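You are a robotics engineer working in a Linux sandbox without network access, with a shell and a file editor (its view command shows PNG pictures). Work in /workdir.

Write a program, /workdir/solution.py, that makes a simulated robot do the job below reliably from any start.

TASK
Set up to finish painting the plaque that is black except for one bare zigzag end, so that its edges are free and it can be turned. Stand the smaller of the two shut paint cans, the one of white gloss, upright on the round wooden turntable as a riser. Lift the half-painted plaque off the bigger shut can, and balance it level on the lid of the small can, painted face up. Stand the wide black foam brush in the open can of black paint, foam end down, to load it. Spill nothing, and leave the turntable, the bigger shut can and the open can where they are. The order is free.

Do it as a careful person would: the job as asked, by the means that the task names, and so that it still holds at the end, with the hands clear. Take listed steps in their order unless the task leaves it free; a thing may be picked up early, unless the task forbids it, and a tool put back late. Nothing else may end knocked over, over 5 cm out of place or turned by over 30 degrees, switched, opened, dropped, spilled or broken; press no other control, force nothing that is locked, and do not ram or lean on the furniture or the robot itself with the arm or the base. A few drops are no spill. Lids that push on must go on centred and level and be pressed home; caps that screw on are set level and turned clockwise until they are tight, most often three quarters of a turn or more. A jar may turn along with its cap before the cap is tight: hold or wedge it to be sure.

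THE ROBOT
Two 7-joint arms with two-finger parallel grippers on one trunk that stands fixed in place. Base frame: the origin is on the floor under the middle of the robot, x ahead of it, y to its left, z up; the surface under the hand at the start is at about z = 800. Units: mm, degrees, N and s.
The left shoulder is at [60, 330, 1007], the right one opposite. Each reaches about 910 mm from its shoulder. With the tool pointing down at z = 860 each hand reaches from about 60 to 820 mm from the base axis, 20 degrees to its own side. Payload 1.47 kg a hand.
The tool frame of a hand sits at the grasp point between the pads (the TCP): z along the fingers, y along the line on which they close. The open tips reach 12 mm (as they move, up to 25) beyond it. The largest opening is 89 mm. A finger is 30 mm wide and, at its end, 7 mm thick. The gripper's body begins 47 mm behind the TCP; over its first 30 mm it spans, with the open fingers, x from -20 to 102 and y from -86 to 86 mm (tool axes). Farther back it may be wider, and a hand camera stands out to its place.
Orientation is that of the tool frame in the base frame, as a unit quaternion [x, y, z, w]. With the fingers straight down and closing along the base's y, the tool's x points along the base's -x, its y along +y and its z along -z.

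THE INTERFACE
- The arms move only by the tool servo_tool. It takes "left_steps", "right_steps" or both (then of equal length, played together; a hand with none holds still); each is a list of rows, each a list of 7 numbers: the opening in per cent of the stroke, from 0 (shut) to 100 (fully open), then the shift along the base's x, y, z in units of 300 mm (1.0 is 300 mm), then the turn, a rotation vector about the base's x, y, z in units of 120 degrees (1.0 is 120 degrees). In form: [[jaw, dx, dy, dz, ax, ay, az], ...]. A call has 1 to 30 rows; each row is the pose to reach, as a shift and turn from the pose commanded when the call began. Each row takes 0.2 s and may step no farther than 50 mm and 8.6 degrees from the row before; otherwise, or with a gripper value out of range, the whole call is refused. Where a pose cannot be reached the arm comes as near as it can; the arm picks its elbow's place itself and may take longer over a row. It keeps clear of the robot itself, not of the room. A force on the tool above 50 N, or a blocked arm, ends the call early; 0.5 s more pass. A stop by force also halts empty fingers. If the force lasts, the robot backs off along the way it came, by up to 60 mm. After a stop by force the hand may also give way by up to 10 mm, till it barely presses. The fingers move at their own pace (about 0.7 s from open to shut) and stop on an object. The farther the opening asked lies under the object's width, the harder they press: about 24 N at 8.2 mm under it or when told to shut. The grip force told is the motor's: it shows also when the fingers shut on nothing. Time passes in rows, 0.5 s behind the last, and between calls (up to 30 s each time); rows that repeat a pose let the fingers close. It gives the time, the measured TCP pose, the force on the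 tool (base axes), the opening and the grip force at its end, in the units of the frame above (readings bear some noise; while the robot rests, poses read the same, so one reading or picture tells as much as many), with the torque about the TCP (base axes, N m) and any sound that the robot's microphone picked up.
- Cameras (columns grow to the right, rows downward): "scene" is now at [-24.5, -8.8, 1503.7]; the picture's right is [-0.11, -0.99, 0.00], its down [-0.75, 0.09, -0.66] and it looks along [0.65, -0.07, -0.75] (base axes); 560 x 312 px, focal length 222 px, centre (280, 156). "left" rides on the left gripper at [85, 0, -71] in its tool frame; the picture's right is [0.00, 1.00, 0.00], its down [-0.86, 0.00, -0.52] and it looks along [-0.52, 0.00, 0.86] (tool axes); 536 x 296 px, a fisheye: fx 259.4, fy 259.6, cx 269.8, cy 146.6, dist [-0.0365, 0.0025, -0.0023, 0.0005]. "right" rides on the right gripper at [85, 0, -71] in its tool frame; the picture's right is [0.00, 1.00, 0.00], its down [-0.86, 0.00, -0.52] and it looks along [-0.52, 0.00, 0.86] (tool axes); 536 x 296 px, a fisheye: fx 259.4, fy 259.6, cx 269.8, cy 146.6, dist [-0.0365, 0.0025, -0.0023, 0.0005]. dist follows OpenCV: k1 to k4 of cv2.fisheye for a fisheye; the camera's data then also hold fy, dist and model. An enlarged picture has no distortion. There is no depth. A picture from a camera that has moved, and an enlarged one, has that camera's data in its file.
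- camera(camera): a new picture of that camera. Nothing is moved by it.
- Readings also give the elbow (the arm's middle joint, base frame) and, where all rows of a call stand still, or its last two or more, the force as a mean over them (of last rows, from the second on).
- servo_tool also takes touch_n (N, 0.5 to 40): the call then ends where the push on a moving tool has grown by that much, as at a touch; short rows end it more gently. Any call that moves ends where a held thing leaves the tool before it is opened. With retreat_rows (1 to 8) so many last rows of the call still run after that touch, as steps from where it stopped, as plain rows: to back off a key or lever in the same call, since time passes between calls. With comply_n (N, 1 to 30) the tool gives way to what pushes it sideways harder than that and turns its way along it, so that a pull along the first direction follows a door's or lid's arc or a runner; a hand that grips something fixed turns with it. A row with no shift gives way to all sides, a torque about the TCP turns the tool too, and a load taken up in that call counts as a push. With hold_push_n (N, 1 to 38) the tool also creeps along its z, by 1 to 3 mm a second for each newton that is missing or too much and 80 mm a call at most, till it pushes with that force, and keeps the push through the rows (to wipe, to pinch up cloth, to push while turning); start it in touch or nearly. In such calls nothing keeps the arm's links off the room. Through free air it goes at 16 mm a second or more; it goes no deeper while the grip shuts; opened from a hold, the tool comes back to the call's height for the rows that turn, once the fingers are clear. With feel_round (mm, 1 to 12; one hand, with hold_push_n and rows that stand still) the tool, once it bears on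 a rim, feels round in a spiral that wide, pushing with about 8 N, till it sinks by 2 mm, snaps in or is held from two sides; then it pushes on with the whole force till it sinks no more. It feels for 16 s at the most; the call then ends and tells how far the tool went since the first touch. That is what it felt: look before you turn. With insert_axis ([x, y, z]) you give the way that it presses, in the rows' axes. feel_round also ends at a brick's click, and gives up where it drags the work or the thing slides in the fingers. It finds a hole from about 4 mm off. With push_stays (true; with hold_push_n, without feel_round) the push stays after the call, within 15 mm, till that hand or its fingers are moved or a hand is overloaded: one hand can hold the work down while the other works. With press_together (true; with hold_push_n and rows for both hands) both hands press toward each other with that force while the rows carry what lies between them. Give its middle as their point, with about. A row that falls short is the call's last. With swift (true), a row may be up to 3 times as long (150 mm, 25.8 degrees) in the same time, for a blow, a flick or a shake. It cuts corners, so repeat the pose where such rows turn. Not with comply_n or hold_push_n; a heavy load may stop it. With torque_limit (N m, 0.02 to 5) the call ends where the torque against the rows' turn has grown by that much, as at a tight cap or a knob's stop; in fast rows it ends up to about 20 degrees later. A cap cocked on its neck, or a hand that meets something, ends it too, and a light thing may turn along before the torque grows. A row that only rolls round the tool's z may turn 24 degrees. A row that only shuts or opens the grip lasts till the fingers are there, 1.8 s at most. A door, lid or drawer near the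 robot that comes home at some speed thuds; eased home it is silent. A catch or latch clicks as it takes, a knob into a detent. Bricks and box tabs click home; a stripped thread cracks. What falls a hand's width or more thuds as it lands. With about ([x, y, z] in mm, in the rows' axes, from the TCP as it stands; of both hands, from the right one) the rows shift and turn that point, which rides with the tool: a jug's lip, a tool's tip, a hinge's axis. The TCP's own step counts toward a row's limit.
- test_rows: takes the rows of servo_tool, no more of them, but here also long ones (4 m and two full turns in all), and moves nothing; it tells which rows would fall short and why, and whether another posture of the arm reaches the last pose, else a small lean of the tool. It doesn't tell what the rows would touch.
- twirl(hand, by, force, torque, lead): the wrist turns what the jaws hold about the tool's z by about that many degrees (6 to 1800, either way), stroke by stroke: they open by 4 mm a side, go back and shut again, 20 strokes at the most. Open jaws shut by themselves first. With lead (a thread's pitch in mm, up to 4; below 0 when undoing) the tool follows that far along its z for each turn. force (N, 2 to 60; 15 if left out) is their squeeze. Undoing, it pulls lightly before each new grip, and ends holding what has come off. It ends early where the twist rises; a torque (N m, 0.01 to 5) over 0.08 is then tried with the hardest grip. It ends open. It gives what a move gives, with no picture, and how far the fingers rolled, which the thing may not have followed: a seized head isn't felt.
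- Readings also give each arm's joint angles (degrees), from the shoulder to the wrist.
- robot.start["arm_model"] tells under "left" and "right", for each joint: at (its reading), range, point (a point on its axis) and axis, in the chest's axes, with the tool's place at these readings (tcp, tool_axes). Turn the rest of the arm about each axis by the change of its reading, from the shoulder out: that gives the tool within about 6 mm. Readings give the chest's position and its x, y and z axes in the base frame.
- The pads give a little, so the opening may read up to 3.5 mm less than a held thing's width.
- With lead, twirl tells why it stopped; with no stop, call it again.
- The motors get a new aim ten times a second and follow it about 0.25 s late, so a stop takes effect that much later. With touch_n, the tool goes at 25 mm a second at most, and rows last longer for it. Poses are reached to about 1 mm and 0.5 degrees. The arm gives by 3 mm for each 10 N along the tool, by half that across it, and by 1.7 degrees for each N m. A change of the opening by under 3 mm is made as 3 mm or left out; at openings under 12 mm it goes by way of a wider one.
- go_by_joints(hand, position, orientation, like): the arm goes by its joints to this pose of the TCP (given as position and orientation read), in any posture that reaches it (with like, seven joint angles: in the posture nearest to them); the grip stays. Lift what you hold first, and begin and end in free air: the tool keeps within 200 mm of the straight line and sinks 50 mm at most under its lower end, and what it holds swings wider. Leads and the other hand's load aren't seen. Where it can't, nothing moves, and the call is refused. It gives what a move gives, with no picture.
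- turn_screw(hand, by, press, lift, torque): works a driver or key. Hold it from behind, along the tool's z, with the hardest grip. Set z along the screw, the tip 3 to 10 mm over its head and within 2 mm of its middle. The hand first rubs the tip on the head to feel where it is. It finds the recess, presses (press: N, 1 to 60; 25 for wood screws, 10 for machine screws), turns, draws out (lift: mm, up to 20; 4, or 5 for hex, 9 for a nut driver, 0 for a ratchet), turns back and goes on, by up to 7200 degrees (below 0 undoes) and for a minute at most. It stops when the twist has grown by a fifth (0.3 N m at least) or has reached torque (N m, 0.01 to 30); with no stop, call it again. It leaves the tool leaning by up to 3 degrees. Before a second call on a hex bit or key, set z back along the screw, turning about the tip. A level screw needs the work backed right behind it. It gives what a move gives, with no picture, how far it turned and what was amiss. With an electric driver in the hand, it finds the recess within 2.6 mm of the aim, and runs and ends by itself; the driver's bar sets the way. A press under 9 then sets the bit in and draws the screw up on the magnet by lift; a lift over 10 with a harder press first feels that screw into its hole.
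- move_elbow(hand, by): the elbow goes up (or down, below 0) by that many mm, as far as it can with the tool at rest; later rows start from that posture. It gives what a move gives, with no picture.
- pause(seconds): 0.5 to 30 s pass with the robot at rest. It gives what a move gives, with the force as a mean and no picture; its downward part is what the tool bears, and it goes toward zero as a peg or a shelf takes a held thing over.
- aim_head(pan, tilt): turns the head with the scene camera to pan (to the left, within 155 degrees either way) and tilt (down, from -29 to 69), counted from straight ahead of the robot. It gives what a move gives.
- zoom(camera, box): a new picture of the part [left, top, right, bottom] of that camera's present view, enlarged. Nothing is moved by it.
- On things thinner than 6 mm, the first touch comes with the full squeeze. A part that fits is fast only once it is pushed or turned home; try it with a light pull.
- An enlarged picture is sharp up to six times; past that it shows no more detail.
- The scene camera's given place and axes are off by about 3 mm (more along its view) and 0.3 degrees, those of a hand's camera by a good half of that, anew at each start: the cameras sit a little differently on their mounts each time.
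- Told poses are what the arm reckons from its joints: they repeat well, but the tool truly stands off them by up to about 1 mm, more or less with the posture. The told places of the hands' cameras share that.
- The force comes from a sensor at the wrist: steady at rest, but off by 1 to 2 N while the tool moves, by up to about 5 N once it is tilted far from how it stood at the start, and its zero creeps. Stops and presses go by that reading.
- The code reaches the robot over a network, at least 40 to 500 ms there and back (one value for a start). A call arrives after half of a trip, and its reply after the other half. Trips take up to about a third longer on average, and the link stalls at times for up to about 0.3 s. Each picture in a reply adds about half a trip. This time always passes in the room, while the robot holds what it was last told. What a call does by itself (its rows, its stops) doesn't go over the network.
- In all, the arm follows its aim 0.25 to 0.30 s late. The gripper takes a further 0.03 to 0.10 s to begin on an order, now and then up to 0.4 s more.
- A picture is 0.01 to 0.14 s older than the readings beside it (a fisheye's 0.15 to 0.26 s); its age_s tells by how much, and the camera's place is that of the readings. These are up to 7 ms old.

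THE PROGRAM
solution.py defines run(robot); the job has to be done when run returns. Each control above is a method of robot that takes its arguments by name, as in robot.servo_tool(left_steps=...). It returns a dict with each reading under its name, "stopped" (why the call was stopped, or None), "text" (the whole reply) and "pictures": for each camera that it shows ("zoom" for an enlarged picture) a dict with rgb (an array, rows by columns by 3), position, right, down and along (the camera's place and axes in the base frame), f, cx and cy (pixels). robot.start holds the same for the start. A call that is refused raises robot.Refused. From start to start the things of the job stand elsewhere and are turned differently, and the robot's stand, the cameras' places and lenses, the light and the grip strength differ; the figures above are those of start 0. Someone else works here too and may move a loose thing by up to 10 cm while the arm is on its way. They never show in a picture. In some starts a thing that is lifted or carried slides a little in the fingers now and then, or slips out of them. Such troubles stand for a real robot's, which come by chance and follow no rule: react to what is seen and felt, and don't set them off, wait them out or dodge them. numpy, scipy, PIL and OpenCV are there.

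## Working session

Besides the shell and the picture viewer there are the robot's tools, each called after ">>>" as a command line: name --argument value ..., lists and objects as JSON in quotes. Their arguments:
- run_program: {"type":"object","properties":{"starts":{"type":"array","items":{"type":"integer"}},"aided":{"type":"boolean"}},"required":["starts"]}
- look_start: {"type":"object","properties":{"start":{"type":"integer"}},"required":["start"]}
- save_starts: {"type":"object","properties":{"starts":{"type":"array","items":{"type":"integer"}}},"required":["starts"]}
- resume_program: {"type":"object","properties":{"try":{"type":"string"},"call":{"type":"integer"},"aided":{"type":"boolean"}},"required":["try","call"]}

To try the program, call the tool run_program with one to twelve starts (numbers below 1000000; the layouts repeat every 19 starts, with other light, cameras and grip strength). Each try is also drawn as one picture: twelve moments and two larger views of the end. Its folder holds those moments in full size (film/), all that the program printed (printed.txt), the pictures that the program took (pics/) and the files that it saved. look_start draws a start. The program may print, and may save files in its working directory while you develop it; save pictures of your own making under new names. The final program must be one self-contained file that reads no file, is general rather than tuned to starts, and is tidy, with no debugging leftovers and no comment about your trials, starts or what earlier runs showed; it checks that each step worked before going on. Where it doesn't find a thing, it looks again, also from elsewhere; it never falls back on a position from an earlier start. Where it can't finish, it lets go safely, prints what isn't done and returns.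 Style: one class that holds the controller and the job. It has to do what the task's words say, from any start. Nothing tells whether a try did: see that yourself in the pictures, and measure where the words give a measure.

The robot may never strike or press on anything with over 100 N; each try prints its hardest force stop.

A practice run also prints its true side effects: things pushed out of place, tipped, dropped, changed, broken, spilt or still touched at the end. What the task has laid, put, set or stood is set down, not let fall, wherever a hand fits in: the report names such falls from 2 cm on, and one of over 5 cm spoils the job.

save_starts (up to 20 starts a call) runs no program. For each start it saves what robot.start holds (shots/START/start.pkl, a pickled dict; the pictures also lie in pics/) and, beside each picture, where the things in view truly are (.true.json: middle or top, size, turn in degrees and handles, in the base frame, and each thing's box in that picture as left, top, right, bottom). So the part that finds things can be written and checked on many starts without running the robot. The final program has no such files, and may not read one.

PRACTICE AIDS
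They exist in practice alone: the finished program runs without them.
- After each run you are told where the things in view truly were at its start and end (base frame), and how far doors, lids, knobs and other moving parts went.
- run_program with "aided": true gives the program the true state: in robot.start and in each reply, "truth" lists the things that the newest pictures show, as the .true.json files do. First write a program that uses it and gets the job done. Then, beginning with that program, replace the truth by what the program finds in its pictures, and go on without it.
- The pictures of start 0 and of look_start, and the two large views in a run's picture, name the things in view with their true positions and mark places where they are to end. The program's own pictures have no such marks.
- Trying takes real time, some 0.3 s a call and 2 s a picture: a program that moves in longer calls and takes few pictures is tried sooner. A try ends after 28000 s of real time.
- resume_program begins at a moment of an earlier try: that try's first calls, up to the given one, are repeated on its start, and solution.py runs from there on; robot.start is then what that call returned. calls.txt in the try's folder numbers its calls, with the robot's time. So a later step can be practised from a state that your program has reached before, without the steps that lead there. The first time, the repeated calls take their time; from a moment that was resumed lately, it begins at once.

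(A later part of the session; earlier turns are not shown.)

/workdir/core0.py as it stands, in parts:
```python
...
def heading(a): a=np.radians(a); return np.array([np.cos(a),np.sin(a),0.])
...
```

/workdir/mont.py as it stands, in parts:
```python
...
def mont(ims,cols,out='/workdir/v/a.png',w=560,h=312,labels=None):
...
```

>>> run_program --starts '[0,1,2,3,4,5,6,7,8,9]' --aided true

```text
start 0: the program ran to its end; ended at 51 s after 36 calls; force stops 0; side effects: none; picture: runs/007_start0/film.png
truly, at the start (base frame, mm): white enamel can middle [345.0, -580.0, 836.0], turned 34.0 degrees; turntable top [634.0, -239.0, 857.0], turned -90.0 degrees; half-painted plaque middle [380.0, 20.0, 921.0], turned -90.0 degrees; white enamel can lid middle [345.0, -580.0, 872.0], turned 34.0 degrees; wide foam brush middle [634.0, 52.0, 809.0], turned -82.0 degrees; black enamel can middle [841.0, 406.0, 854.0], turned 153.0 degrees; varnish can middle [380.0, 20.0, 854.0], turned -90.0 degrees
truly, at the end (base frame, mm): white enamel can middle [345.0, -580.0, 836.0], turned 34.0 degrees; turntable top [634.0, -239.0, 857.0], turned -90.0 degrees; half-painted plaque middle [380.0, 20.0, 921.0], turned -90.0 degrees; white enamel can lid middle [345.0, -580.0, 872.0], turned 34.0 degrees; wide foam brush middle [634.0, 52.0, 809.0], turned -82.0 degrees; black enamel can middle [841.0, 406.0, 854.0], turned 153.0 degrees; turntable tray middle [634.0, -239.0, 851.0], turned to 0.1 degrees (shut 0.0, open 360.0); painting turntable middle [634.0, -239.0, 819.0], turned -90.0 degrees; lid middle [600.0, 730.0, 1035.0], turned -50.0 degrees; stir stick middle [310.0, 550.0, 802.0], turned -90.0 degrees; paint can key middle [400.0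, 548.0, 803.0], turned -90.0 degrees; narrow foam brush middle [575.0, 529.0, 919.0], turned 90.0 degrees; spirits bottle middle [600.0, 730.0, 921.0], turned -50.0 degrees; varnish can middle [380.0, 20.0, 854.0], turned -90.0 degrees; brush pot middle [575.0, 565.0, 852.0], turned -90.0 degrees; bare plaque middle [585.0, -720.0, 809.0], turned -88.0 degrees
truly, parts that move: left table drawer slides from 0 (shut) to 320 (open) mm: 0 at the start, 0 to 0 on the way, 0 at the end; turntable tray turns from 0 (shut) to 360 (open) degrees: 0.1 at the start, 0.1 to 0.1 on the way, 0.1 at the end; middle table drawer slides from 0 (shut) to 320 (open) mm: 0 at the start, 0 to 0 on the way, 0 at the end
POSTURE left [  40.    6.    0.   72.   -0.  102. -140.] [  31.    6.   10.   73.   -1.  101. -139.]

start 1: the program ran to its end; ended at 50 s after 36 calls; force stops 0; side effects: none; picture: runs/007_start1/film.png
truly, at the start (base frame, mm): white enamel can middle [227.0, -456.0, 836.0], turned -53.0 degrees; turntable top [584.0, -289.0, 857.0], turned -90.0 degrees; half-painted plaque middle [330.0, -30.0, 921.0], turned -90.0 degrees; white enamel can lid middle [227.0, -456.0, 872.0], turned -53.0 degrees; wide foam brush middle [491.0, 300.0, 808.0], turned 145.0 degrees; black enamel can middle [843.0, 359.0, 854.0], turned 147.0 degrees; varnish can middle [330.0, -30.0, 854.0], turned -90.0 degrees; turntable tray middle [584.0, -289.0, 851.0], turned to -0.0 degrees (shut 0.0, open 360.0); painting turntable middle [584.0, -289.0, 819.0], turned -90.0 degrees; wide foam brush head middle [423.0, 348.0, 811.0]; middle table drawer middle [410.0, -150.0, 701.0], slid to 0.0 (shut 0.0, open 320.0)
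truly, at the end (base frame, mm): white enamel can middle [227.0, -456.0, 836.0], turned -53.0 degrees; turntable top [584.0, -289.0, 857.0], turned -90.0 degrees; half-painted plaque middle [330.0, -30.0, 921.0], turned -90.0 degrees; white enamel can lid middle [227.0, -456.0, 872.0], turned -53.0 degrees; wide foam brush middle [491.0, 300.0, 808.0], turned 145.0 degrees; black enamel can middle [843.0, 359.0, 854.0], turned 147.0 degrees; lid middle [550.0, 680.0, 1035.0], turned -50.0 degrees; turntable tray middle [584.0, -289.0, 851.0], turned to -0.0 degrees (shut 0.0, open 360.0); painting turntable middle [584.0, -289.0, 819.0], turned -90.0 degrees; spirits bottle middle [550.0, 680.0, 921.0], turned -50.0 degrees; paint can key middle [350.0, 498.0, 803.0], turned -90.0 degrees; stir stick middle [260.0, 500.0, 802.0], turned -90.0 degrees; narrow foam brush middle [525.0, 479.0, 919.0], turned 90.0 degrees; brush pot middle [525.0, 515.0, 852.0], turned -90.0 degrees; varnish can middle [330.0, -30.0, 854.0], turned -90.0 degrees; bare plaque middle [535.0, -770.0, 809.0], turned -88.0 degrees
truly, parts that move: turntable tray turns from 0 (shut) to 360 (open) degrees: -0 at the start, -0 to -0 on the way, -0 at the end; middle table drawer slides from 0 (shut) to 320 (open) mm: 0 at the start, 0 to 0 on the way, 0 at the end; left table drawer slides from 0 (shut) to 320 (open) mm: 0 at the start, 0 to 0 on the way, 0 at the end
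POSTURE left [ 13.  -1.   1.  84.  -0.  97. -76.] [ 29.  -2. -14.  84.  -0.  97. -75.]

start 2: the program ran to its end; ended at 69 s after 44 calls; force stops 0; side effects: none; picture: runs/007_start2/film.png
truly, at the start (base frame, mm): white enamel can middle [375.0, -234.0, 836.0], turned -35.0 degrees; turntable top [584.0, -189.0, 857.0], turned -90.0 degrees; half-painted plaque middle [330.0, 70.0, 921.0], turned -90.0 degrees; white enamel can lid middle [375.0, -234.0, 872.0], turned -35.0 degrees; wide foam brush middle [536.0, 49.0, 808.0], turned -47.0 degrees; black enamel can middle [782.0, 161.0, 854.0], turned 116.0 degrees; varnish can middle [330.0, 70.0, 854.0], turned -90.0 degrees; turntable tray middle [584.0, -189.0, 851.0], turned to -0.0 degrees (shut 0.0, open 360.0)
truly, at the end (base frame, mm): white enamel can middle [375.0, -234.0, 836.0], turned -35.0 degrees; turntable top [584.0, -189.0, 857.0], turned -90.0 degrees; half-painted plaque middle [330.0, 70.0, 921.0], turned -90.0 degrees; white enamel can lid middle [375.0, -234.0, 872.0], turned -35.0 degrees; wide foam brush middle [536.0, 49.0, 808.0], turned -47.0 degrees; black enamel can middle [782.0, 161.0, 854.0], turned 116.0 degrees; lid middle [550.0, 780.0, 1035.0], turned -50.0 degrees; turntable tray middle [584.0, -189.0, 851.0], turned to -0.0 degrees (shut 0.0, open 360.0); painting turntable middle [584.0, -189.0, 819.0], turned -90.0 degrees; stir stick middle [260.0, 600.0, 802.0], turned -90.0 degrees; paint can key middle [350.0, 598.0, 803.0], turned -90.0 degrees; narrow foam brush middle [525.0, 579.0, 919.0], turned 90.0 degrees; spirits bottle middle [550.0, 780.0, 921.0], turned -50.0 degrees; brush pot middle [525.0, 615.0, 852.0],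 turned -90.0 degrees; varnish can middle [330.0, 70.0, 854.0], turned -90.0 degrees; wide foam brush head middle [593.0, -12.0, 811.0]
truly, parts that move: turntable tray turns from 0 (shut) to 360 (open) degrees: -0 at the start, -0 to -0 on the way, -0 at the end; middle table drawer slides from 0 (shut) to 320 (open) mm: 0 at the start, 0 to 0 on the way, 0 at the end

start 3: the program ran to its end; ended at 46 s after 35 calls; force stops 0; side effects: none; picture: runs/007_start3/film.png
truly, at the start (base frame, mm): white enamel can middle [345.0, -597.0, 836.0], turned 24.0 degrees; turntable top [584.0, -239.0, 857.0], turned -90.0 degrees; half-painted plaque middle [330.0, 20.0, 921.0], turned -90.0 degrees; white enamel can lid middle [345.0, -597.0, 872.0], turned 24.0 degrees; wide foam brush middle [628.0, 225.0, 808.0], turned 154.0 degrees; black enamel can middle [844.0, 356.0, 854.0], turned 35.0 degrees; varnish can middle [330.0, 20.0, 854.0], turned -90.0 degrees; wide foam brush head middle [553.0, 261.0, 811.0]; turntable tray middle [584.0, -239.0, 851.0], turned to -0.0 degrees (shut 0.0, open 360.0); middle table drawer middle [411.0, -100.0, 701.0], slid to 0.0 (shut 0.0, open 320.0)
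truly, at the end (base frame, mm): white enamel can middle [345.0, -597.0, 836.0], turned 24.0 degrees; turntable top [584.0, -239.0, 857.0], turned -90.0 degrees; half-painted plaque middle [330.0, 20.0, 921.0], turned -90.0 degrees; white enamel can lid middle [345.0, -597.0, 872.0], turned 24.0 degrees; wide foam brush middle [628.0, 225.0, 808.0], turned 154.0 degrees; black enamel can middle [844.0, 356.0, 854.0], turned 35.0 degrees; lid middle [550.0, 730.0, 1035.0], turned -50.0 degrees; turntable tray middle [584.0, -239.0, 851.0], turned to -0.0 degrees (shut 0.0, open 360.0); painting turntable middle [584.0, -239.0, 819.0], turned -90.0 degrees; paint can key middle [350.0, 548.0, 803.0], turned -90.0 degrees; stir stick middle [260.0, 550.0, 802.0], turned -90.0 degrees; narrow foam brush middle [525.0, 529.0, 919.0], turned 90.0 degrees; spirits bottle middle [550.0, 730.0, 921.0], turned -50.0 degrees; brush pot middle [525.0, 565.0, 852.0], turned -90.0 degrees; varnish can middle [330.0, 20.0, 854.0], turned -90.0 degrees
truly, parts that move: turntable tray turns from 0 (shut) to 360 (open) degrees: -0 at the start, -0 to -0 on the way, -0 at the end; middle table drawer slides from 0 (shut) to 320 (open) mm: 0 at the start, 0 to 0 on the way, 0 at the end; left table drawer slides from 0 (shut) to 320 (open) mm: 0 at the start, 0 to 0 on the way, 0 at the end
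POSTURE left [  45.   -2.   -0.   82.   -0.  100. -136.] [  30.   -2.   14.   82.    0.  100. -136.]

start 4: the program ran to its end; ended at 55 s after 37 calls; force stops 0; side effects: none; picture: runs/007_start4/film.png
truly, at the start (base frame, mm): white enamel can middle [259.0, -469.0, 836.0], turned 118.0 degrees; turntable top [584.0, -189.0, 857.0], turned -90.0 degrees; half-painted plaque middle [330.0, 70.0, 921.0], turned -90.0 degrees; white enamel can lid middle [259.0, -469.0, 872.0], turned 118.0 degrees; wide foam brush middle [538.0, 336.0, 808.0], turned 10.0 degrees; black enamel can middle [726.0, 395.0, 854.0], turned 176.0 degrees; varnish can middle [330.0, 70.0, 854.0], turned -90.0 degrees; turntable tray middle [584.0, -189.0, 851.0], turned to -0.0 degrees (shut 0.0, open 360.0); painting turntable middle [584.0, -189.0, 819.0], turned -90.0 degrees
truly, at the end (base frame, mm): white enamel can middle [259.0, -469.0, 836.0], turned 118.0 degrees; turntable top [584.0, -189.0, 857.0], turned -90.0 degrees; half-painted plaque middle [330.0, 70.0, 921.0], turned -90.0 degrees; white enamel can lid middle [259.0, -469.0, 872.0], turned 118.0 degrees; wide foam brush middle [538.0, 336.0, 808.0], turned 10.0 degrees; black enamel can middle [726.0, 395.0, 854.0], turned 176.0 degrees; lid middle [550.0, 780.0, 1035.0], turned -50.0 degrees; turntable tray middle [584.0, -189.0, 851.0], turned to -0.0 degrees (shut 0.0, open 360.0); painting turntable middle [584.0, -189.0, 819.0], turned -90.0 degrees; stir stick middle [260.0, 600.0, 802.0], turned -90.0 degrees; paint can key middle [350.0, 598.0, 803.0], turned -90.0 degrees; narrow foam brush middle [525.0, 579.0, 919.0], turned 90.0 degrees; spirits bottle middle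 [550.0, 780.0, 921.0], turned -50.0 degrees; brush pot middle [525.0, 615.0, 852.0], turned -90.0 degrees; varnish can middle [330.0, 70.0, 854.0], turned -90.0 degrees; rinsing tub middle [575.0, 495.0, 847.0], turned -90.0 degrees
truly, parts that move: turntable tray turns from 0 (shut) to 360 (open) degrees: -0 at the start, -0 to -0 on the way, -0 at the end; middle table drawer slides from 0 (shut) to 320 (open) mm: 0 at the start, 0 to 0 on the way, 0 at the end

start 5: the program ran to its end; ended at 50 s after 37 calls; force stops 0; side effects: none; picture: runs/007_start5/film.png
truly, at the start (base frame, mm): white enamel can middle [266.0, -267.0, 836.0], turned 81.0 degrees; turntable top [584.0, -239.0, 857.0], turned -90.0 degrees; half-painted plaque middle [330.0, 20.0, 921.0], turned -90.0 degrees; white enamel can lid middle [266.0, -267.0, 872.0], turned 81.0 degrees; wide foam brush middle [685.0, 185.0, 808.0], turned 61.0 degrees; black enamel can middle [813.0, 186.0, 854.0], turned -127.0 degrees; varnish can middle [330.0, 20.0, 854.0], turned -90.0 degrees; turntable tray middle [584.0, -239.0, 851.0], turned to -0.0 degrees (shut 0.0, open 360.0)
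truly, at the end (base frame, mm): white enamel can middle [266.0, -267.0, 836.0], turned 81.0 degrees; turntable top [584.0, -239.0, 857.0], turned -90.0 degrees; half-painted plaque middle [330.0, 20.0, 921.0], turned -90.0 degrees; white enamel can lid middle [266.0, -267.0, 872.0], turned 81.0 degrees; wide foam brush middle [685.0, 185.0, 808.0], turned 61.0 degrees; black enamel can middle [813.0, 186.0, 854.0], turned -127.0 degrees; lid middle [550.0, 730.0, 1035.0], turned -50.0 degrees; turntable tray middle [584.0, -239.0, 851.0], turned to -0.0 degrees (shut 0.0, open 360.0); painting turntable middle [584.0, -239.0, 819.0], turned -90.0 degrees; paint can key middle [350.0, 548.0, 803.0], turned -90.0 degrees; stir stick middle [260.0, 550.0, 802.0], turned -90.0 degrees; narrow foam brush middle [525.0, 529.0, 919.0], turned 90.0 degrees; spirits bottle middle [550.0, 730.0, 921.0], turned -50.0 degrees; brush pot middle [525.0, 565.0, 852.0], turned -90.0 degrees; varnish can middle [330.0, 20.0, 854.0], turned -90.0 degrees; bare plaque middle [535.0, -720.0, 809.0], turned -88.0 degrees
truly, parts that move: turntable tray turns from 0 (shut) to 360 (open) degrees: -0 at the start, -0 to -0 on the way, -0 at the end; middle table drawer slides from 0 (shut) to 320 (open) mm: 0 at the start, 0 to 0 on the way, 0 at the end

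start 6: the program ran to its end; ended at 62 s after 37 calls; force stops 0; side effects: none; picture: runs/007_start6/film.png
truly, at the start (base frame, mm): white enamel can middle [237.0, -579.0, 836.0], turned 94.0 degrees; turntable top [584.0, -239.0, 857.0], turned -90.0 degrees; half-painted plaque middle [330.0, 20.0, 921.0], turned -90.0 degrees; white enamel can lid middle [237.0, -579.0, 872.0], turned 94.0 degrees; wide foam brush middle [544.0, 42.0, 808.0], turned 28.0 degrees; black enamel can middle [716.0, 347.0, 854.0], turned 111.0 degrees; varnish can middle [330.0, 20.0, 854.0], turned -90.0 degrees; wide foam brush head middle [618.0, 81.0, 811.0]; turntable tray middle [584.0, -239.0, 851.0], turned to -0.0 degrees (shut 0.0, open 360.0)
truly, at the end (base frame, mm): white enamel can middle [237.0, -579.0, 836.0], turned 94.0 degrees; turntable top [584.0, -239.0, 857.0], turned -90.0 degrees; half-painted plaque middle [330.0, 20.0, 921.0], turned -90.0 degrees; white enamel can lid middle [237.0, -579.0, 872.0], turned 94.0 degrees; wide foam brush middle [544.0, 42.0, 808.0], turned 28.0 degrees; black enamel can middle [716.0, 347.0, 854.0], turned 111.0 degrees; lid middle [550.0, 730.0, 1035.0], turned -50.0 degrees; turntable tray middle [584.0, -239.0, 851.0], turned to -0.0 degrees (shut 0.0, open 360.0); painting turntable middle [584.0, -239.0, 819.0], turned -90.0 degrees; paint can key middle [350.0, 548.0, 803.0], turned -90.0 degrees; stir stick middle [260.0, 550.0, 802.0], turned -90.0 degrees; narrow foam brush middle [525.0, 529.0, 919.0], turned 90.0 degrees; spirits bottle middle [550.0, 730.0, 921.0], turned -50.0 degrees; brush pot middle [525.0, 565.0, 852.0], turned -90.0 degrees; varnish can middle [330.0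, 20.0, 854.0], turned -90.0 degrees
truly, parts that move: turntable tray turns from 0 (shut) to 360 (open) degrees: -0 at the start, -0 to -0 on the way, -0 at the end; left table drawer slides from 0 (shut) to 320 (open) mm: 0 at the start, 0 to 0 on the way, 0 at the end; middle table drawer slides from 0 (shut) to 320 (open) mm: 0 at the start, 0 to 0 on the way, 0 at the end
POSTURE left [  8.  -3.   5.  91.  -0.  92. -77.] [ 21.  -3.  -8.  91.  -1.  92. -77.]
POSTURE left [  45.   -2.    0.   82.   -0.  100. -135.] [  35.   -2.    9.   82.    0.  100. -136.]

start 7: the program ran to its end; ended at 52 s after 37 calls; force stops 0; side effects: none; picture: runs/007_start7/film.png
truly, at the start (base frame, mm): white enamel can middle [350.0, -238.0, 836.0], turned 53.0 degrees; turntable top [634.0, -289.0, 857.0], turned -90.0 degrees; half-painted plaque middle [380.0, -30.0, 921.0], turned -90.0 degrees; white enamel can lid middle [350.0, -238.0, 872.0], turned 53.0 degrees; wide foam brush middle [616.0, 237.0, 808.0], turned 57.0 degrees; black enamel can middle [832.0, 166.0, 854.0], turned -107.0 degrees; varnish can middle [380.0, -30.0, 854.0], turned -90.0 degrees
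truly, at the end (base frame, mm): white enamel can middle [350.0, -238.0, 836.0], turned 53.0 degrees; turntable top [634.0, -289.0, 857.0], turned -90.0 degrees; half-painted plaque middle [380.0, -30.0, 921.0], turned -90.0 degrees; white enamel can lid middle [350.0, -238.0, 872.0], turned 53.0 degrees; wide foam brush middle [616.0, 237.0, 808.0], turned 57.0 degrees; black enamel can middle [832.0, 166.0, 854.0], turned -107.0 degrees; turntable tray middle [634.0, -289.0, 851.0], turned to -0.0 degrees (shut 0.0, open 360.0); lid middle [600.0, 680.0, 1035.0], turned -50.0 degrees; painting turntable middle [634.0, -289.0, 819.0], turned -90.0 degrees; stir stick middle [310.0, 500.0, 802.0], turned -90.0 degrees; paint can key middle [400.0, 498.0, 803.0], turned -90.0 degrees; spirits bottle middle [600.0, 680.0, 921.0], turned -50.0 degrees; varnish can middle [380.0, -30.0, 854.0], turned -90.0 degrees; narrow foam brush middle [575.0, 479.0, 919.0], turned 90.0 degrees; brush pot middle [575.0, 515.0, 852.0], turned -90.0 degrees
truly, parts that move: turntable tray turns from 0 (shut) to 360 (open) degrees: -0 at the start, -0 to -0 on the way, -0 at the end; left table drawer slides from 0 (shut) to 320 (open) mm: 0 at the start, 0 to 0 on the way, 0 at the end; middle table drawer slides from 0 (shut) to 320 (open) mm: 0 at the start, 0 to 0 on the way, 0 at the end

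start 8: the program ran to its end; ended at 45 s after 33 calls; force stops 0; side effects: none; picture: runs/007_start8/film.png
truly, at the start (base frame, mm): white enamel can middle [282.0, -308.0, 836.0], turned -162.0 degrees; turntable top [584.0, -289.0, 857.0], turned -90.0 degrees; half-painted plaque middle [330.0, -30.0, 921.0], turned -90.0 degrees; white enamel can lid middle [282.0, -308.0, 872.0], turned -162.0 degrees; wide foam brush middle [588.0, -86.0, 822.0], turned -41.0 degrees; black enamel can middle [665.0, 271.0, 854.0], turned -97.0 degrees; varnish can middle [330.0, -30.0, 854.0], turned -90.0 degrees; wide foam brush head middle [650.0, -140.0, 839.0]; turntable tray middle [584.0, -289.0, 851.0], turned to 0.0 degrees (shut 0.0, open 360.0); middle table drawer middle [410.0, -150.0, 701.0], slid to 0.0 (shut 0.0, open 320.0)
truly, at the end (base frame, mm): white enamel can middle [282.0, -308.0, 836.0], turned -162.0 degrees; turntable top [584.0, -289.0, 857.0], turned -90.0 degrees; half-painted plaque middle [330.0, -30.0, 921.0], turned -90.0 degrees; white enamel can lid middle [282.0, -308.0, 872.0], turned -162.0 degrees; wide foam brush middle [588.0, -86.0, 822.0], turned -41.0 degrees; black enamel can middle [665.0, 271.0, 854.0], turned -97.0 degrees; lid middle [550.0, 680.0, 1035.0], turned -50.0 degrees; turntable tray middle [584.0, -289.0, 851.0], turned to 0.0 degrees (shut 0.0, open 360.0); painting turntable middle [584.0, -289.0, 819.0], turned -90.0 degrees; spirits bottle middle [550.0, 680.0, 921.0], turned -50.0 degrees; paint can key middle [350.0, 498.0, 803.0], turned -90.0 degrees; stir stick middle [260.0, 500.0, 802.0], turned -90.0 degrees; narrow foam brush middle [525.0, 479.0, 919.0], turned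 90.0 degrees; brush pot middle [525.0, 515.0, 852.0], turned -90.0 degrees; varnish can middle [330.0, -30.0, 854.0], turned -90.0 degrees; wide foam brush head middle [650.0, -140.0, 839.0]
truly, parts that move: turntable tray turns from 0 (shut) to 360 (open) degrees: 0 at the start, 0 to 0 on the way, 0 at the end; middle table drawer slides from 0 (shut) to 320 (open) mm: 0 at the start, 0 to 0 on the way, 0 at the end; left table drawer slides from 0 (shut) to 320 (open) mm: 0 at the start, 0 to 0 on the way, 0 at the end
POSTURE left [24.  5. -2. 79.  0. 96. 29.] [16.  5.  7. 78. -0. 97. 30.]
POSTURE left [ 12.  -1.   2.  83.  -0.  98. -76.] [ 27.  -1. -13.  84.  -0.  98. -75.]

start 9: the program ran to its end; ended at 56 s after 37 calls; force stops 0; side effects: none; picture: runs/007_start9/film.png
truly, at the start (base frame, mm): white enamel can middle [310.0, -218.0, 836.0], turned -87.0 degrees; turntable top [584.0, -289.0, 857.0], turned -90.0 degrees; half-painted plaque middle [330.0, -30.0, 921.0], turned -90.0 degrees; white enamel can lid middle [310.0, -218.0, 872.0], turned -87.0 degrees; wide foam brush middle [508.0, 26.0, 808.0], turned 31.0 degrees; black enamel can middle [860.0, 275.0, 854.0], turned -54.0 degrees; varnish can middle [330.0, -30.0, 854.0], turned -90.0 degrees; turntable tray middle [584.0, -289.0, 851.0], turned to -0.0 degrees (shut 0.0, open 360.0); wide foam brush head middle [579.0, 69.0, 811.0]
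truly, at the end (base frame, mm): white enamel can middle [310.0, -218.0, 836.0], turned -87.0 degrees; turntable top [584.0, -289.0, 857.0], turned -90.0 degrees; half-painted plaque middle [330.0, -30.0, 921.0], turned -90.0 degrees; white enamel can lid middle [310.0, -218.0, 872.0], turned -87.0 degrees; wide foam brush middle [508.0, 26.0, 808.0], turned 31.0 degrees; black enamel can middle [860.0, 275.0, 854.0], turned -54.0 degrees; lid middle [550.0, 680.0, 1035.0], turned -50.0 degrees; turntable tray middle [584.0, -289.0, 851.0], turned to -0.0 degrees (shut 0.0, open 360.0); painting turntable middle [584.0, -289.0, 819.0], turned -90.0 degrees; spirits bottle middle [550.0, 680.0, 921.0], turned -50.0 degrees; paint can key middle [350.0, 498.0, 803.0], turned -90.0 degrees; stir stick middle [260.0, 500.0, 802.0], turned -90.0 degrees; narrow foam brush middle [525.0, 479.0, 919.0], turned 90.0 degrees; brush pot middle [525.0, 515.0, 852.0], turned -90.0 degrees; varnish can middle [330.0, -30.0, 854.0], turned -90.0 degrees
truly, parts that move: turntable tray turns from 0 (shut) to 360 (open) degrees: -0 at the start, -0 to -0 on the way, -0 at the end; middle table drawer slides from 0 (shut) to 320 (open) mm: 0 at the start, 0 to 0 on the way, 0 at the end
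POSTURE left [26.  7. -3. 84.  0. 89. -1.] [18.  7.  6. 84. -1. 89. -0.]
POSTURE left [ 13.  -1.   2.  84.  -0.  97. -76.] [ 28.  -1. -14.  83.  -0.  98. -75.]
```

>>> run_program --starts '[10,11,12,13,14,34,16,17,18]' --aided true

```text
start 10: the program ran to its end; ended at 55 s after 36 calls; force stops 0; side effects: none; picture: runs/008_start10/film.png
truly, at the start (base frame, mm): white enamel can middle [243.0, -309.0, 836.0], turned 134.0 degrees; turntable top [584.0, -239.0, 857.0], turned -90.0 degrees; half-painted plaque middle [330.0, 20.0, 921.0], turned -90.0 degrees; white enamel can lid middle [243.0, -309.0, 872.0], turned 134.0 degrees; wide foam brush middle [559.0, 259.0, 808.0], turned 67.0 degrees; black enamel can middle [779.0, 111.0, 854.0], turned -117.0 degrees; turntable tray middle [584.0, -239.0, 851.0], turned to -0.0 degrees (shut 0.0, open 360.0); varnish can middle [330.0, 20.0, 854.0], turned -90.0 degrees
truly, at the end (base frame, mm): white enamel can middle [243.0, -309.0, 836.0], turned 134.0 degrees; turntable top [584.0, -239.0, 857.0], turned -90.0 degrees; half-painted plaque middle [330.0, 20.0, 921.0], turned -90.0 degrees; white enamel can lid middle [243.0, -309.0, 872.0], turned 134.0 degrees; wide foam brush middle [559.0, 259.0, 808.0], turned 67.0 degrees; black enamel can middle [779.0, 111.0, 854.0], turned -117.0 degrees; lid middle [550.0, 730.0, 1035.0], turned -50.0 degrees; turntable tray middle [584.0, -239.0, 851.0], turned to -0.0 degrees (shut 0.0, open 360.0); painting turntable middle [584.0, -239.0, 819.0], turned -90.0 degrees; paint can key middle [350.0, 548.0, 803.0], turned -90.0 degrees; stir stick middle [260.0, 550.0, 802.0], turned -90.0 degrees; narrow foam brush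 middle [525.0, 529.0, 919.0], turned 90.0 degrees; spirits bottle middle [550.0, 730.0, 921.0], turned -50.0 degrees; brush pot middle [525.0, 565.0, 852.0], turned -90.0 degrees; varnish can middle [330.0, 20.0, 854.0], turned -90.0 degrees
truly, parts that move: turntable tray turns from 0 (shut) to 360 (open) degrees: -0 at the start, -0 to -0 on the way, -0 at the end; left table drawer slides from 0 (shut) to 320 (open) mm: 0 at the start, 0 to 0 on the way, 0 at the end; middle table drawer slides from 0 (shut) to 320 (open) mm: 0 at the start, 0 to 0 on the way, 0 at the end
POSTURE left [  45.   -2.   -0.   82.    0.  100. -135.] [  23.   -2.   21.   82.    0.  100. -136.]

start 11: the program ran to its end; ended at 46 s after 36 calls; force stops 0; side effects: none; picture: runs/008_start11/film.png
truly, at the start (base frame, mm): white enamel can middle [309.0, -586.0, 836.0], turned -109.0 degrees; turntable top [584.0, -289.0, 857.0], turned -90.0 degrees; half-painted plaque middle [330.0, -30.0, 921.0], turned -90.0 degrees; white enamel can lid middle [309.0, -586.0, 872.0], turned -109.0 degrees; wide foam brush middle [545.0, -51.0, 808.0], turned -122.0 degrees; black enamel can middle [917.0, 225.0, 854.0], turned -50.0 degrees; varnish can middle [330.0, -30.0, 854.0], turned -90.0 degrees; turntable tray middle [584.0, -289.0, 851.0], turned to -0.0 degrees (shut 0.0, open 360.0); wide foam brush head middle [501.0, -122.0, 811.0]
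truly, at the end (base frame, mm): white enamel can middle [309.0, -586.0, 836.0], turned -109.0 degrees; turntable top [584.0, -289.0, 857.0], turned -90.0 degrees; half-painted plaque middle [330.0, -30.0, 921.0], turned -90.0 degrees; white enamel can lid middle [309.0, -586.0, 872.0], turned -109.0 degrees; wide foam brush middle [545.0, -51.0, 808.0], turned -122.0 degrees; black enamel can middle [917.0, 225.0, 854.0], turned -50.0 degrees; lid middle [550.0, 680.0, 1035.0], turned -50.0 degrees; turntable tray middle [584.0, -289.0, 851.0], turned to -0.0 degrees (shut 0.0, open 360.0); painting turntable middle [584.0, -289.0, 819.0], turned -90.0 degrees; spirits bottle middle [550.0, 680.0, 921.0], turned -50.0 degrees; paint can key middle [350.0, 498.0, 803.0], turned -90.0 degrees; stir stick middle [260.0, 500.0, 802.0], turned -90.0 degrees; narrow foam brush middle [525.0, 479.0, 919.0], turned 90.0 degrees; wide foam brush head middle [501.0, -122.0, 811.0]; brush pot middle [525.0, 515.0, 852.0], turned -90.0 degrees; varnish can middle [330.0, -30.0, 854.0], turned -90.0 degrees
truly, parts that move: turntable tray turns from 0 (shut) to 360 (open) degrees: -0 at the start, -0 to -0 on the way, -0 at the end; middle table drawer slides from 0 (shut) to 320 (open) mm: 0 at the start, 0 to 0 on the way, 0 at the end
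POSTURE left [  49.    6.    0.   73.   -0.  102. -131.] [  41.    6.    9.   72.   -1.  102. -130.]
POSTURE left [  9.  -1.   6.  83.  -1.  98. -75.] [ 23.  -1.  -8.  83.  -0.  98. -75.]

start 12: the program ran to its end; ended at 59 s after 39 calls; force stops 0; side effects: none; picture: runs/008_start12/film.png
truly, at the start (base frame, mm): white enamel can middle [276.0, -379.0, 836.0], turned -20.0 degrees; turntable top [584.0, -289.0, 857.0], turned -90.0 degrees; half-painted plaque middle [330.0, -30.0, 921.0], turned -90.0 degrees; white enamel can lid middle [276.0, -379.0, 872.0], turned -20.0 degrees; wide foam brush middle [519.0, 133.0, 808.0], turned 9.0 degrees; black enamel can middle [767.0, 121.0, 854.0], turned 144.0 degrees; varnish can middle [330.0, -30.0, 854.0], turned -90.0 degrees; turntable tray middle [584.0, -289.0, 851.0], turned to -0.0 degrees (shut 0.0, open 360.0); wide foam brush head middle [601.0, 146.0, 811.0]; painting turntable middle [584.0, -289.0, 819.0], turned -90.0 degrees; middle table drawer middle [411.0, -150.0, 701.0], slid to 0.0 (shut 0.0, open 320.0)
truly, at the end (base frame, mm): white enamel can middle [276.0, -379.0, 836.0], turned -20.0 degrees; turntable top [584.0, -289.0, 857.0], turned -90.0 degrees; half-painted plaque middle [330.0, -30.0, 921.0], turned -90.0 degrees; white enamel can lid middle [276.0, -379.0, 872.0], turned -20.0 degrees; wide foam brush middle [519.0, 133.0, 808.0], turned 9.0 degrees; black enamel can middle [767.0, 121.0, 854.0], turned 144.0 degrees; lid middle [550.0, 680.0, 1035.0], turned -50.0 degrees; turntable tray middle [584.0, -289.0, 851.0], turned to -0.0 degrees (shut 0.0, open 360.0); painting turntable middle [584.0, -289.0, 819.0], turned -90.0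 degrees; spirits bottle middle [550.0, 680.0, 921.0], turned -50.0 degrees; paint can key middle [350.0, 498.0, 803.0], turned -90.0 degrees; stir stick middle [260.0, 500.0, 802.0], turned -90.0 degrees; narrow foam brush middle [525.0, 479.0, 919.0], turned 90.0 degrees; brush pot middle [525.0, 515.0, 852.0], turned -90.0 degrees; varnish can middle [330.0, -30.0, 854.0], turned -90.0 degrees
truly, parts that move: turntable tray turns from 0 (shut) to 360 (open) degrees: -0 at the start, -0 to -0 on the way, -0 at the end; middle table drawer slides from 0 (shut) to 320 (open) mm: 0 at the start, 0 to 0 on the way, 0 at the end; left table drawer slides from 0 (shut) to 320 (open) mm: 0 at the start, 0 to 0 on the way, 0 at the end
POSTURE left [ 12.  -1.   2.  84.  -0.  98. -76.] [ 27.  -1. -12.  84.  -0.  98. -75.]

start 13: the program ran to its end; ended at 44 s after 35 calls; force stops 0; side effects: none; picture: runs/008_start13/film.png
truly, at the start (base frame, mm): white enamel can middle [453.0, -415.0, 836.0], turned -20.0 degrees; turntable top [634.0, -239.0, 857.0], turned -90.0 degrees; half-painted plaque middle [380.0, 20.0, 921.0], turned -90.0 degrees; white enamel can lid middle [453.0, -415.0, 872.0], turned -20.0 degrees; wide foam brush middle [562.0, 286.0, 808.0], turned 107.0 degrees; black enamel can middle [777.0, 38.0, 854.0], turned -14.0 degrees; varnish can middle [380.0, 20.0, 854.0], turned -90.0 degrees
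truly, at the end (base frame, mm): white enamel can middle [453.0, -415.0, 836.0], turned -20.0 degrees; turntable top [634.0, -239.0, 857.0], turned -90.0 degrees; half-painted plaque middle [380.0, 20.0, 921.0], turned -90.0 degrees; white enamel can lid middle [453.0, -415.0, 872.0], turned -20.0 degrees; wide foam brush middle [562.0, 286.0, 808.0], turned 107.0 degrees; black enamel can middle [777.0, 38.0, 854.0], turned -14.0 degrees; turntable tray middle [634.0, -239.0, 851.0], turned to -0.0 degrees (shut 0.0, open 360.0); painting turntable middle [634.0, -239.0, 819.0], turned -90.0 degrees; lid middle [600.0, 730.0, 1035.0], turned -50.0 degrees; stir stick middle [310.0, 550.0, 802.0], turned -90.0 degrees; paint can key middle [400.0, 548.0, 803.0], turned -90.0 degrees; narrow foam brush middle [575.0, 529.0, 919.0], turned 90.0 degrees; middle table drawer middle [461.0, -100.0, 701.0], slid to 0.0 (shut 0.0, open 320.0); spirits bottle middle [600.0, 730.0, 921.0], turned -50.0 degrees; varnish can middle [380.0, 20.0, 854.0], turned -90.0 degrees; brush pot middle [575.0, 565.0, 852.0], turned -90.0 degrees
truly, parts that move: left table drawer slides from 0 (shut) to 320 (open) mm: 0 at the start, 0 to 0 on the way, 0 at the end; turntable tray turns from 0 (shut) to 360 (open) degrees: -0 at the start, -0 to -0 on the way, -0 at the end; middle table drawer slides from 0 (shut) to 320 (open) mm: 0 at the start, 0 to 0 on the way, 0 at the end

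start 14: the program ran to its end; ended at 57 s after 35 calls; force stops 0; side effects: none; picture: runs/008_start14/film.png
truly, at the start (base frame, mm): white enamel can middle [261.0, -455.0, 836.0], turned -11.0 degrees; turntable top [584.0, -289.0, 857.0], turned -90.0 degrees; half-painted plaque middle [330.0, -30.0, 921.0], turned -90.0 degrees; white enamel can lid middle [261.0, -455.0, 872.0], turned -11.0 degrees; wide foam brush middle [488.0, 83.0, 808.0], turned 145.0 degrees; black enamel can middle [823.0, 146.0, 854.0], turned -4.0 degrees; varnish can middle [330.0, -30.0, 854.0], turned -90.0 degrees; wide foam brush head middle [420.0, 131.0, 811.0]; sanding block middle [300.0, -950.0, 815.0], turned -90.0 degrees
truly, at the end (base frame, mm): white enamel can middle [261.0, -455.0, 836.0], turned -11.0 degrees; turntable top [584.0, -289.0, 857.0], turned -90.0 degrees; half-painted plaque middle [330.0, -30.0, 921.0], turned -90.0 degrees; white enamel can lid middle [261.0, -455.0, 872.0], turned -11.0 degrees; wide foam brush middle [488.0, 83.0, 808.0], turned 145.0 degrees; black enamel can middle [823.0, 146.0, 854.0], turned -4.0 degrees; lid middle [550.0, 680.0, 1035.0], turned -50.0 degrees; turntable tray middle [584.0, -289.0, 851.0], turned to -0.0 degrees (shut 0.0, open 360.0); painting turntable middle [584.0, -289.0, 819.0], turned -90.0 degrees; spirits bottle middle [550.0, 680.0, 921.0], turned -50.0 degrees; paint can key middle [350.0, 498.0, 803.0], turned -90.0 degrees; stir stick middle [260.0, 500.0, 802.0], turned -90.0 degrees; narrow foam brush middle [525.0, 479.0, 919.0], turned 90.0 degrees; brush pot middle [525.0, 515.0, 852.0], turned -90.0 degrees; varnish can middle [330.0, -30.0, 854.0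], turned -90.0 degrees
truly, parts that move: turntable tray turns from 0 (shut) to 360 (open) degrees: -0 at the start, -0 to -0 on the way, -0 at the end; middle table drawer slides from 0 (shut) to 320 (open) mm: 0 at the start, 0 to 0 on the way, 0 at the end; left table drawer slides from 0 (shut) to 320 (open) mm: 0 at the start, 0 to 0 on the way, 0 at the end
POSTURE left [ 12.  -1.   3.  84.  -0.  98. -76.] [ 27.  -1. -12.  83.  -0.  98. -75.]

start 34: the program ran to its end; ended at 53 s after 38 calls; force stops 0; side effects: none; picture: runs/008_start34/film.png
truly, at the start (base frame, mm): white enamel can middle [304.0, -180.0, 836.0], turned 40.0 degrees; turntable top [584.0, -289.0, 857.0], turned -90.0 degrees; half-painted plaque middle [330.0, -30.0, 921.0], turned -90.0 degrees; white enamel can lid middle [304.0, -180.0, 872.0], turned 40.0 degrees; wide foam brush middle [541.0, -32.0, 808.0], turned -118.0 degrees; black enamel can middle [845.0, 97.0, 854.0], turned -152.0 degrees; varnish can middle [330.0, -30.0, 854.0], turned -90.0 degrees; wide foam brush head middle [502.0, -106.0, 811.0]; turntable tray middle [584.0, -289.0, 851.0], turned to -0.0 degrees (shut 0.0, open 360.0); painting turntable middle [584.0, -289.0, 819.0], turned -90.0 degrees; middle table drawer middle [410.0, -150.0, 701.0], slid to 0.0 (shut 0.0, open 320.0)
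truly, at the end (base frame, mm): white enamel can middle [304.0, -180.0, 836.0], turned 40.0 degrees; turntable top [584.0, -289.0, 857.0], turned -90.0 degrees; half-painted plaque middle [330.0, -30.0, 921.0], turned -90.0 degrees; white enamel can lid middle [304.0, -180.0, 872.0], turned 40.0 degrees; wide foam brush middle [541.0, -32.0, 808.0], turned -118.0 degrees; black enamel can middle [845.0, 97.0, 854.0], turned -152.0 degrees; lid middle [550.0, 680.0, 1035.0], turned -50.0 degrees; turntable tray middle [584.0, -289.0, 851.0], turned to -0.0 degrees (shut 0.0, open 360.0); painting turntable middle [584.0, -289.0, 819.0], turned -90.0 degrees; spirits bottle middle [550.0, 680.0, 921.0], turned -50.0 degrees; paint can key middle [350.0, 498.0, 803.0], turned -90.0 degrees; stir stick middle [260.0, 500.0, 802.0], turned -90.0 degrees; narrow foam brush middle [525.0, 479.0, 919.0], turned 90.0 degrees; wide foam brush head middle [502.0, -106.0, 811.0]; brush pot middle [525.0, 515.0, 852.0], turned -90.0 degrees; varnish can middle [330.0, -30.0, 854.0], turned -90.0 degrees
truly, parts that move: turntable tray turns from 0 (shut) to 360 (open) degrees: -0 at the start, -0 to -0 on the way, -0 at the end; middle table drawer slides from 0 (shut) to 320 (open) mm: 0 at the start, 0 to 0 on the way, 0 at the end
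POSTURE left [ 12.  -1.   3.  84.  -0.  97. -76.] [ 27.  -1. -12.  84.  -0.  97. -76.]

start 16: the program ran to its end; ended at 54 s after 36 calls; force stops 0; side effects: none; picture: runs/008_start16/film.png
truly, at the start (base frame, mm): white enamel can middle [359.0, -493.0, 836.0], turned 108.0 degrees; turntable top [584.0, -239.0, 857.0], turned -90.0 degrees; half-painted plaque middle [330.0, 20.0, 921.0], turned -90.0 degrees; white enamel can lid middle [359.0, -493.0, 872.0], turned 108.0 degrees; wide foam brush middle [634.0, 138.0, 808.0], turned 25.0 degrees; black enamel can middle [866.0, 185.0, 854.0], turned -152.0 degrees; varnish can middle [330.0, 20.0, 854.0], turned -90.0 degrees; turntable tray middle [584.0, -239.0, 851.0], turned to -0.0 degrees (shut 0.0, open 360.0); middle table drawer middle [411.0, -100.0, 701.0], slid to 0.0 (shut 0.0, open 320.0); wide foam brush head middle [710.0, 173.0, 811.0]
truly, at the end (base frame, mm): white enamel can middle [359.0, -493.0, 836.0], turned 108.0 degrees; turntable top [584.0, -239.0, 857.0], turned -90.0 degrees; half-painted plaque middle [330.0, 20.0, 921.0], turned -90.0 degrees; white enamel can lid middle [359.0, -493.0, 872.0], turned 108.0 degrees; wide foam brush middle [634.0, 138.0, 808.0], turned 25.0 degrees; black enamel can middle [866.0, 185.0, 854.0], turned -152.0 degrees; lid middle [550.0, 730.0, 1035.0], turned -50.0 degrees; turntable tray middle [584.0, -239.0, 851.0], turned to -0.0 degrees (shut 0.0, open 360.0); painting turntable middle [584.0, -239.0, 819.0], turned -90.0 degrees; paint can key middle [350.0, 548.0, 803.0], turned -90.0 degrees; stir stick middle [260.0, 550.0, 802.0], turned -90.0 degrees; narrow foam brush middle [525.0,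 529.0, 919.0], turned 90.0 degrees; spirits bottle middle [550.0, 730.0, 921.0], turned -50.0 degrees; brush pot middle [525.0, 565.0, 852.0], turned -90.0 degrees; varnish can middle [330.0, 20.0, 854.0], turned -90.0 degrees; bare plaque middle [535.0, -720.0, 809.0], turned -88.0 degrees
truly, parts that move: turntable tray turns from 0 (shut) to 360 (open) degrees: -0 at the start, -0 to -0 on the way, -0 at the end; middle table drawer slides from 0 (shut) to 320 (open) mm: 0 at the start, 0 to 0 on the way, 0 at the end; left table drawer slides from 0 (shut) to 320 (open) mm: 0 at the start, 0 to 0 on the way, 0 at the end

start 17: the program ran to its end; ended at 53 s after 35 calls; force stops 0; side effects: none; picture: runs/008_start17/film.png
truly, at the start (base frame, mm): white enamel can middle [492.0, -451.0, 836.0], turned -115.0 degrees; turntable top [584.0, -289.0, 857.0], turned -90.0 degrees; half-painted plaque middle [330.0, -30.0, 921.0], turned -90.0 degrees; white enamel can lid middle [492.0, -451.0, 872.0], turned -115.0 degrees; wide foam brush middle [485.0, 220.0, 808.0], turned -126.0 degrees; black enamel can middle [739.0, 374.0, 854.0], turned -175.0 degrees; varnish can middle [330.0, -30.0, 854.0], turned -90.0 degrees; wide foam brush head middle [435.0, 153.0, 811.0]; turntable tray middle [584.0, -289.0, 851.0], turned to -0.0 degrees (shut 0.0, open 360.0)
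truly, at the end (base frame, mm): white enamel can middle [492.0, -451.0, 836.0], turned -115.0 degrees; turntable top [584.0, -289.0, 857.0], turned -90.0 degrees; half-painted plaque middle [330.0, -30.0, 921.0], turned -90.0 degrees; white enamel can lid middle [492.0, -451.0, 872.0], turned -115.0 degrees; wide foam brush middle [485.0, 220.0, 808.0], turned -126.0 degrees; black enamel can middle [739.0, 374.0, 854.0], turned -175.0 degrees; lid middle [550.0, 680.0, 1035.0], turned -50.0 degrees; turntable tray middle [584.0, -289.0, 851.0], turned to -0.0 degrees (shut 0.0, open 360.0); painting turntable middle [584.0, -289.0, 819.0], turned -90.0 degrees; spirits bottle middle [550.0, 680.0, 921.0], turned -50.0 degrees; paint can key middle [350.0, 498.0, 803.0], turned -90.0 degrees; stir stick middle [260.0, 500.0, 802.0], turned -90.0 degrees; narrow foam brush middle [525.0, 479.0, 919.0], turned 90.0 degrees; brush pot middle [525.0, 515.0, 852.0], turned -90.0 degrees; varnish can middle [330.0, -30.0, 854.0], turned -90.0 degrees
truly, parts that move: turntable tray turns from 0 (shut) to 360 (open) degrees: -0 at the start, -0 to -0 on the way, -0 at the end; left table drawer slides from 0 (shut) to 320 (open) mm: 0 at the start, 0 to 0 on the way, 0 at the end; middle table drawer slides from 0 (shut) to 320 (open) mm: 0 at the start, 0 to 0 on the way, 0 at the end
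POSTURE left [ 12.  -1.   3.  83.  -0.  98. -76.] [ 27.  -1. -12.  84.  -1.  97. -75.]

start 18: the program ran to its end; ended at 65 s after 43 calls; force stops 0; side effects: none; picture: runs/008_start18/film.png
truly, at the start (base frame, mm): white enamel can middle [436.0, -378.0, 836.0], turned 40.0 degrees; turntable top [584.0, -189.0, 857.0], turned -90.0 degrees; half-painted plaque middle [330.0, 70.0, 921.0], turned -90.0 degrees; white enamel can lid middle [436.0, -378.0, 872.0], turned 40.0 degrees; wide foam brush middle [576.0, 281.0, 808.0], turned -48.0 degrees; black enamel can middle [773.0, 237.0, 854.0], turned 28.0 degrees; varnish can middle [330.0, 70.0, 854.0], turned -90.0 degrees; turntable tray middle [584.0, -189.0, 851.0], turned to -0.0 degrees (shut 0.0, open 360.0)
truly, at the end (base frame, mm): white enamel can middle [436.0, -378.0, 836.0], turned 40.0 degrees; turntable top [584.0, -189.0, 857.0], turned -90.0 degrees; half-painted plaque middle [330.0, 70.0, 921.0], turned -90.0 degrees; white enamel can lid middle [436.0, -378.0, 872.0], turned 40.0 degrees; wide foam brush middle [576.0, 281.0, 808.0], turned -48.0 degrees; black enamel can middle [773.0, 237.0, 854.0], turned 28.0 degrees; lid middle [550.0, 780.0, 1035.0], turned -50.0 degrees; turntable tray middle [584.0, -189.0, 851.0], turned to -0.0 degrees (shut 0.0, open 360.0); painting turntable middle [584.0, -189.0, 819.0], turned -90.0 degrees; stir stick middle [260.0, 600.0, 802.0], turned -90.0 degrees; paint can key middle [350.0, 598.0, 803.0], turned -90.0 degrees; narrow foam brush middle [525.0, 579.0, 919.0], turned 90.0 degrees; spirits bottle middle [550.0, 780.0, 921.0], turned -50.0 degrees; brush pot middle [525.0, 615.0, 852.0], turned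 -90.0 degrees; varnish can middle [330.0, 70.0, 854.0], turned -90.0 degrees; rinsing tub middle [575.0, 495.0, 847.0], turned -90.0 degrees
truly, parts that move: turntable tray turns from 0 (shut) to 360 (open) degrees: -0 at the start, -0 to -0 on the way, -0 at the end; middle table drawer slides from 0 (shut) to 320 (open) mm: 0 at the start, 0 to 0 on the way, 0 at the end
POSTURE left [  3.   3.   0.  95.  -0.  82. 135.] [ 11.   3.  -9.  95.   0.  82. 135.]
```

```bash
cd /workdir; cat > vis0.py <<'E'
import pickle,glob,numpy as np,cv2,mont
from core0 import *
def load():
    out={}
    for f in sorted(glob.glob('/workdir/runs/00[78]_*/views.pkl')):
        out[int(f.split('start')[1].split('/')[0])]=pickle.load(open(f,'rb'))
    return dict(sorted(out.items()))
def TP(D,n): t=D['T'][n]; return np.array(t.get('centre',t.get('top')))
def project(v,P):
    d=(P-v['position'])@np.column_stack([v['right'],v['down'],v['along']]); x,y,z=np.moveaxis(d,-1,0)
    if 'dist' in v:
        r=np.hypot(x,y)+1e-9; a=np.arctan2(r,z); k=a*np.polyval([*v['dist'][::-1],1],a*a)/r
    else: k=1/np.maximum(z,1e-3)
    return v['cx']+v['f']*k*x, v['cy']+v.get('fy',v['f'])*k*y
def ortho(v,c,z,half,res,yaw=0):
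    g=np.arange(-half[0],half[0]+.01,res); h=np.arange(-half[1],half[1]+.01,res)
    X,Y=np.meshgrid(g,h); P=np.array([c[0],c[1],z])+X[...,None]*heading(yaw)+Y[...,None]*heading(yaw-90)
    u,w=project(v,P); return cv2.remap(v['rgb'][:,:,::-1].copy(),(u-.5).astype('f'),(w-.5).astype('f'),cv2.INTER_LINEAR)
if __name__=='__main__':
    DD=load(); ims=[]
    for s in (0,2,4,8,11,13,16,18):
        D=DD[s]; ims.append(ortho(D['V']['Lcan'],TP(D,'black enamel can'),909,(70,70),.5))
    for s in (0,2,4,8,11,13,16,18):
        D=DD[s]; ims.append(ortho(D['V']['Rcan'],TP(D,'white enamel can'),873,(70,70),.5))
    mont.mont(ims,8,'v/a.png',200,200)
    a=cv2.imread('v/a.png')
    b=np.hstack([ortho(DD[3]['V'][k],TP(DD[3],'half-painted plaque'),930,(224,80),.56,-90)[:,:800] for k in ('Snc','Lpl')])
    c=np.hstack([cv2.resize(ortho(DD[s]['V']['Lbrush'],TP(DD[s],'wide foam brush'),810,(160,80),.8,DD[s]['T']['wide foam brush']['yaw']),(400,200)) for s in (0,8,9,14)])
    cv2.imwrite('v/a.png',np.vstack([a,b,c]))
E
python3 vis0.py
```

```text
Traceback (most recent call last):
  File "/workdir/vis0.py", line 22, in <module>
    D=DD[s]; ims.append(ortho(D['V']['Lcan'],TP(D,'black enamel can'),909,(70,70),.5))
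                              ~~~~~~^^^^^^^^
KeyError: 'Lcan'
```

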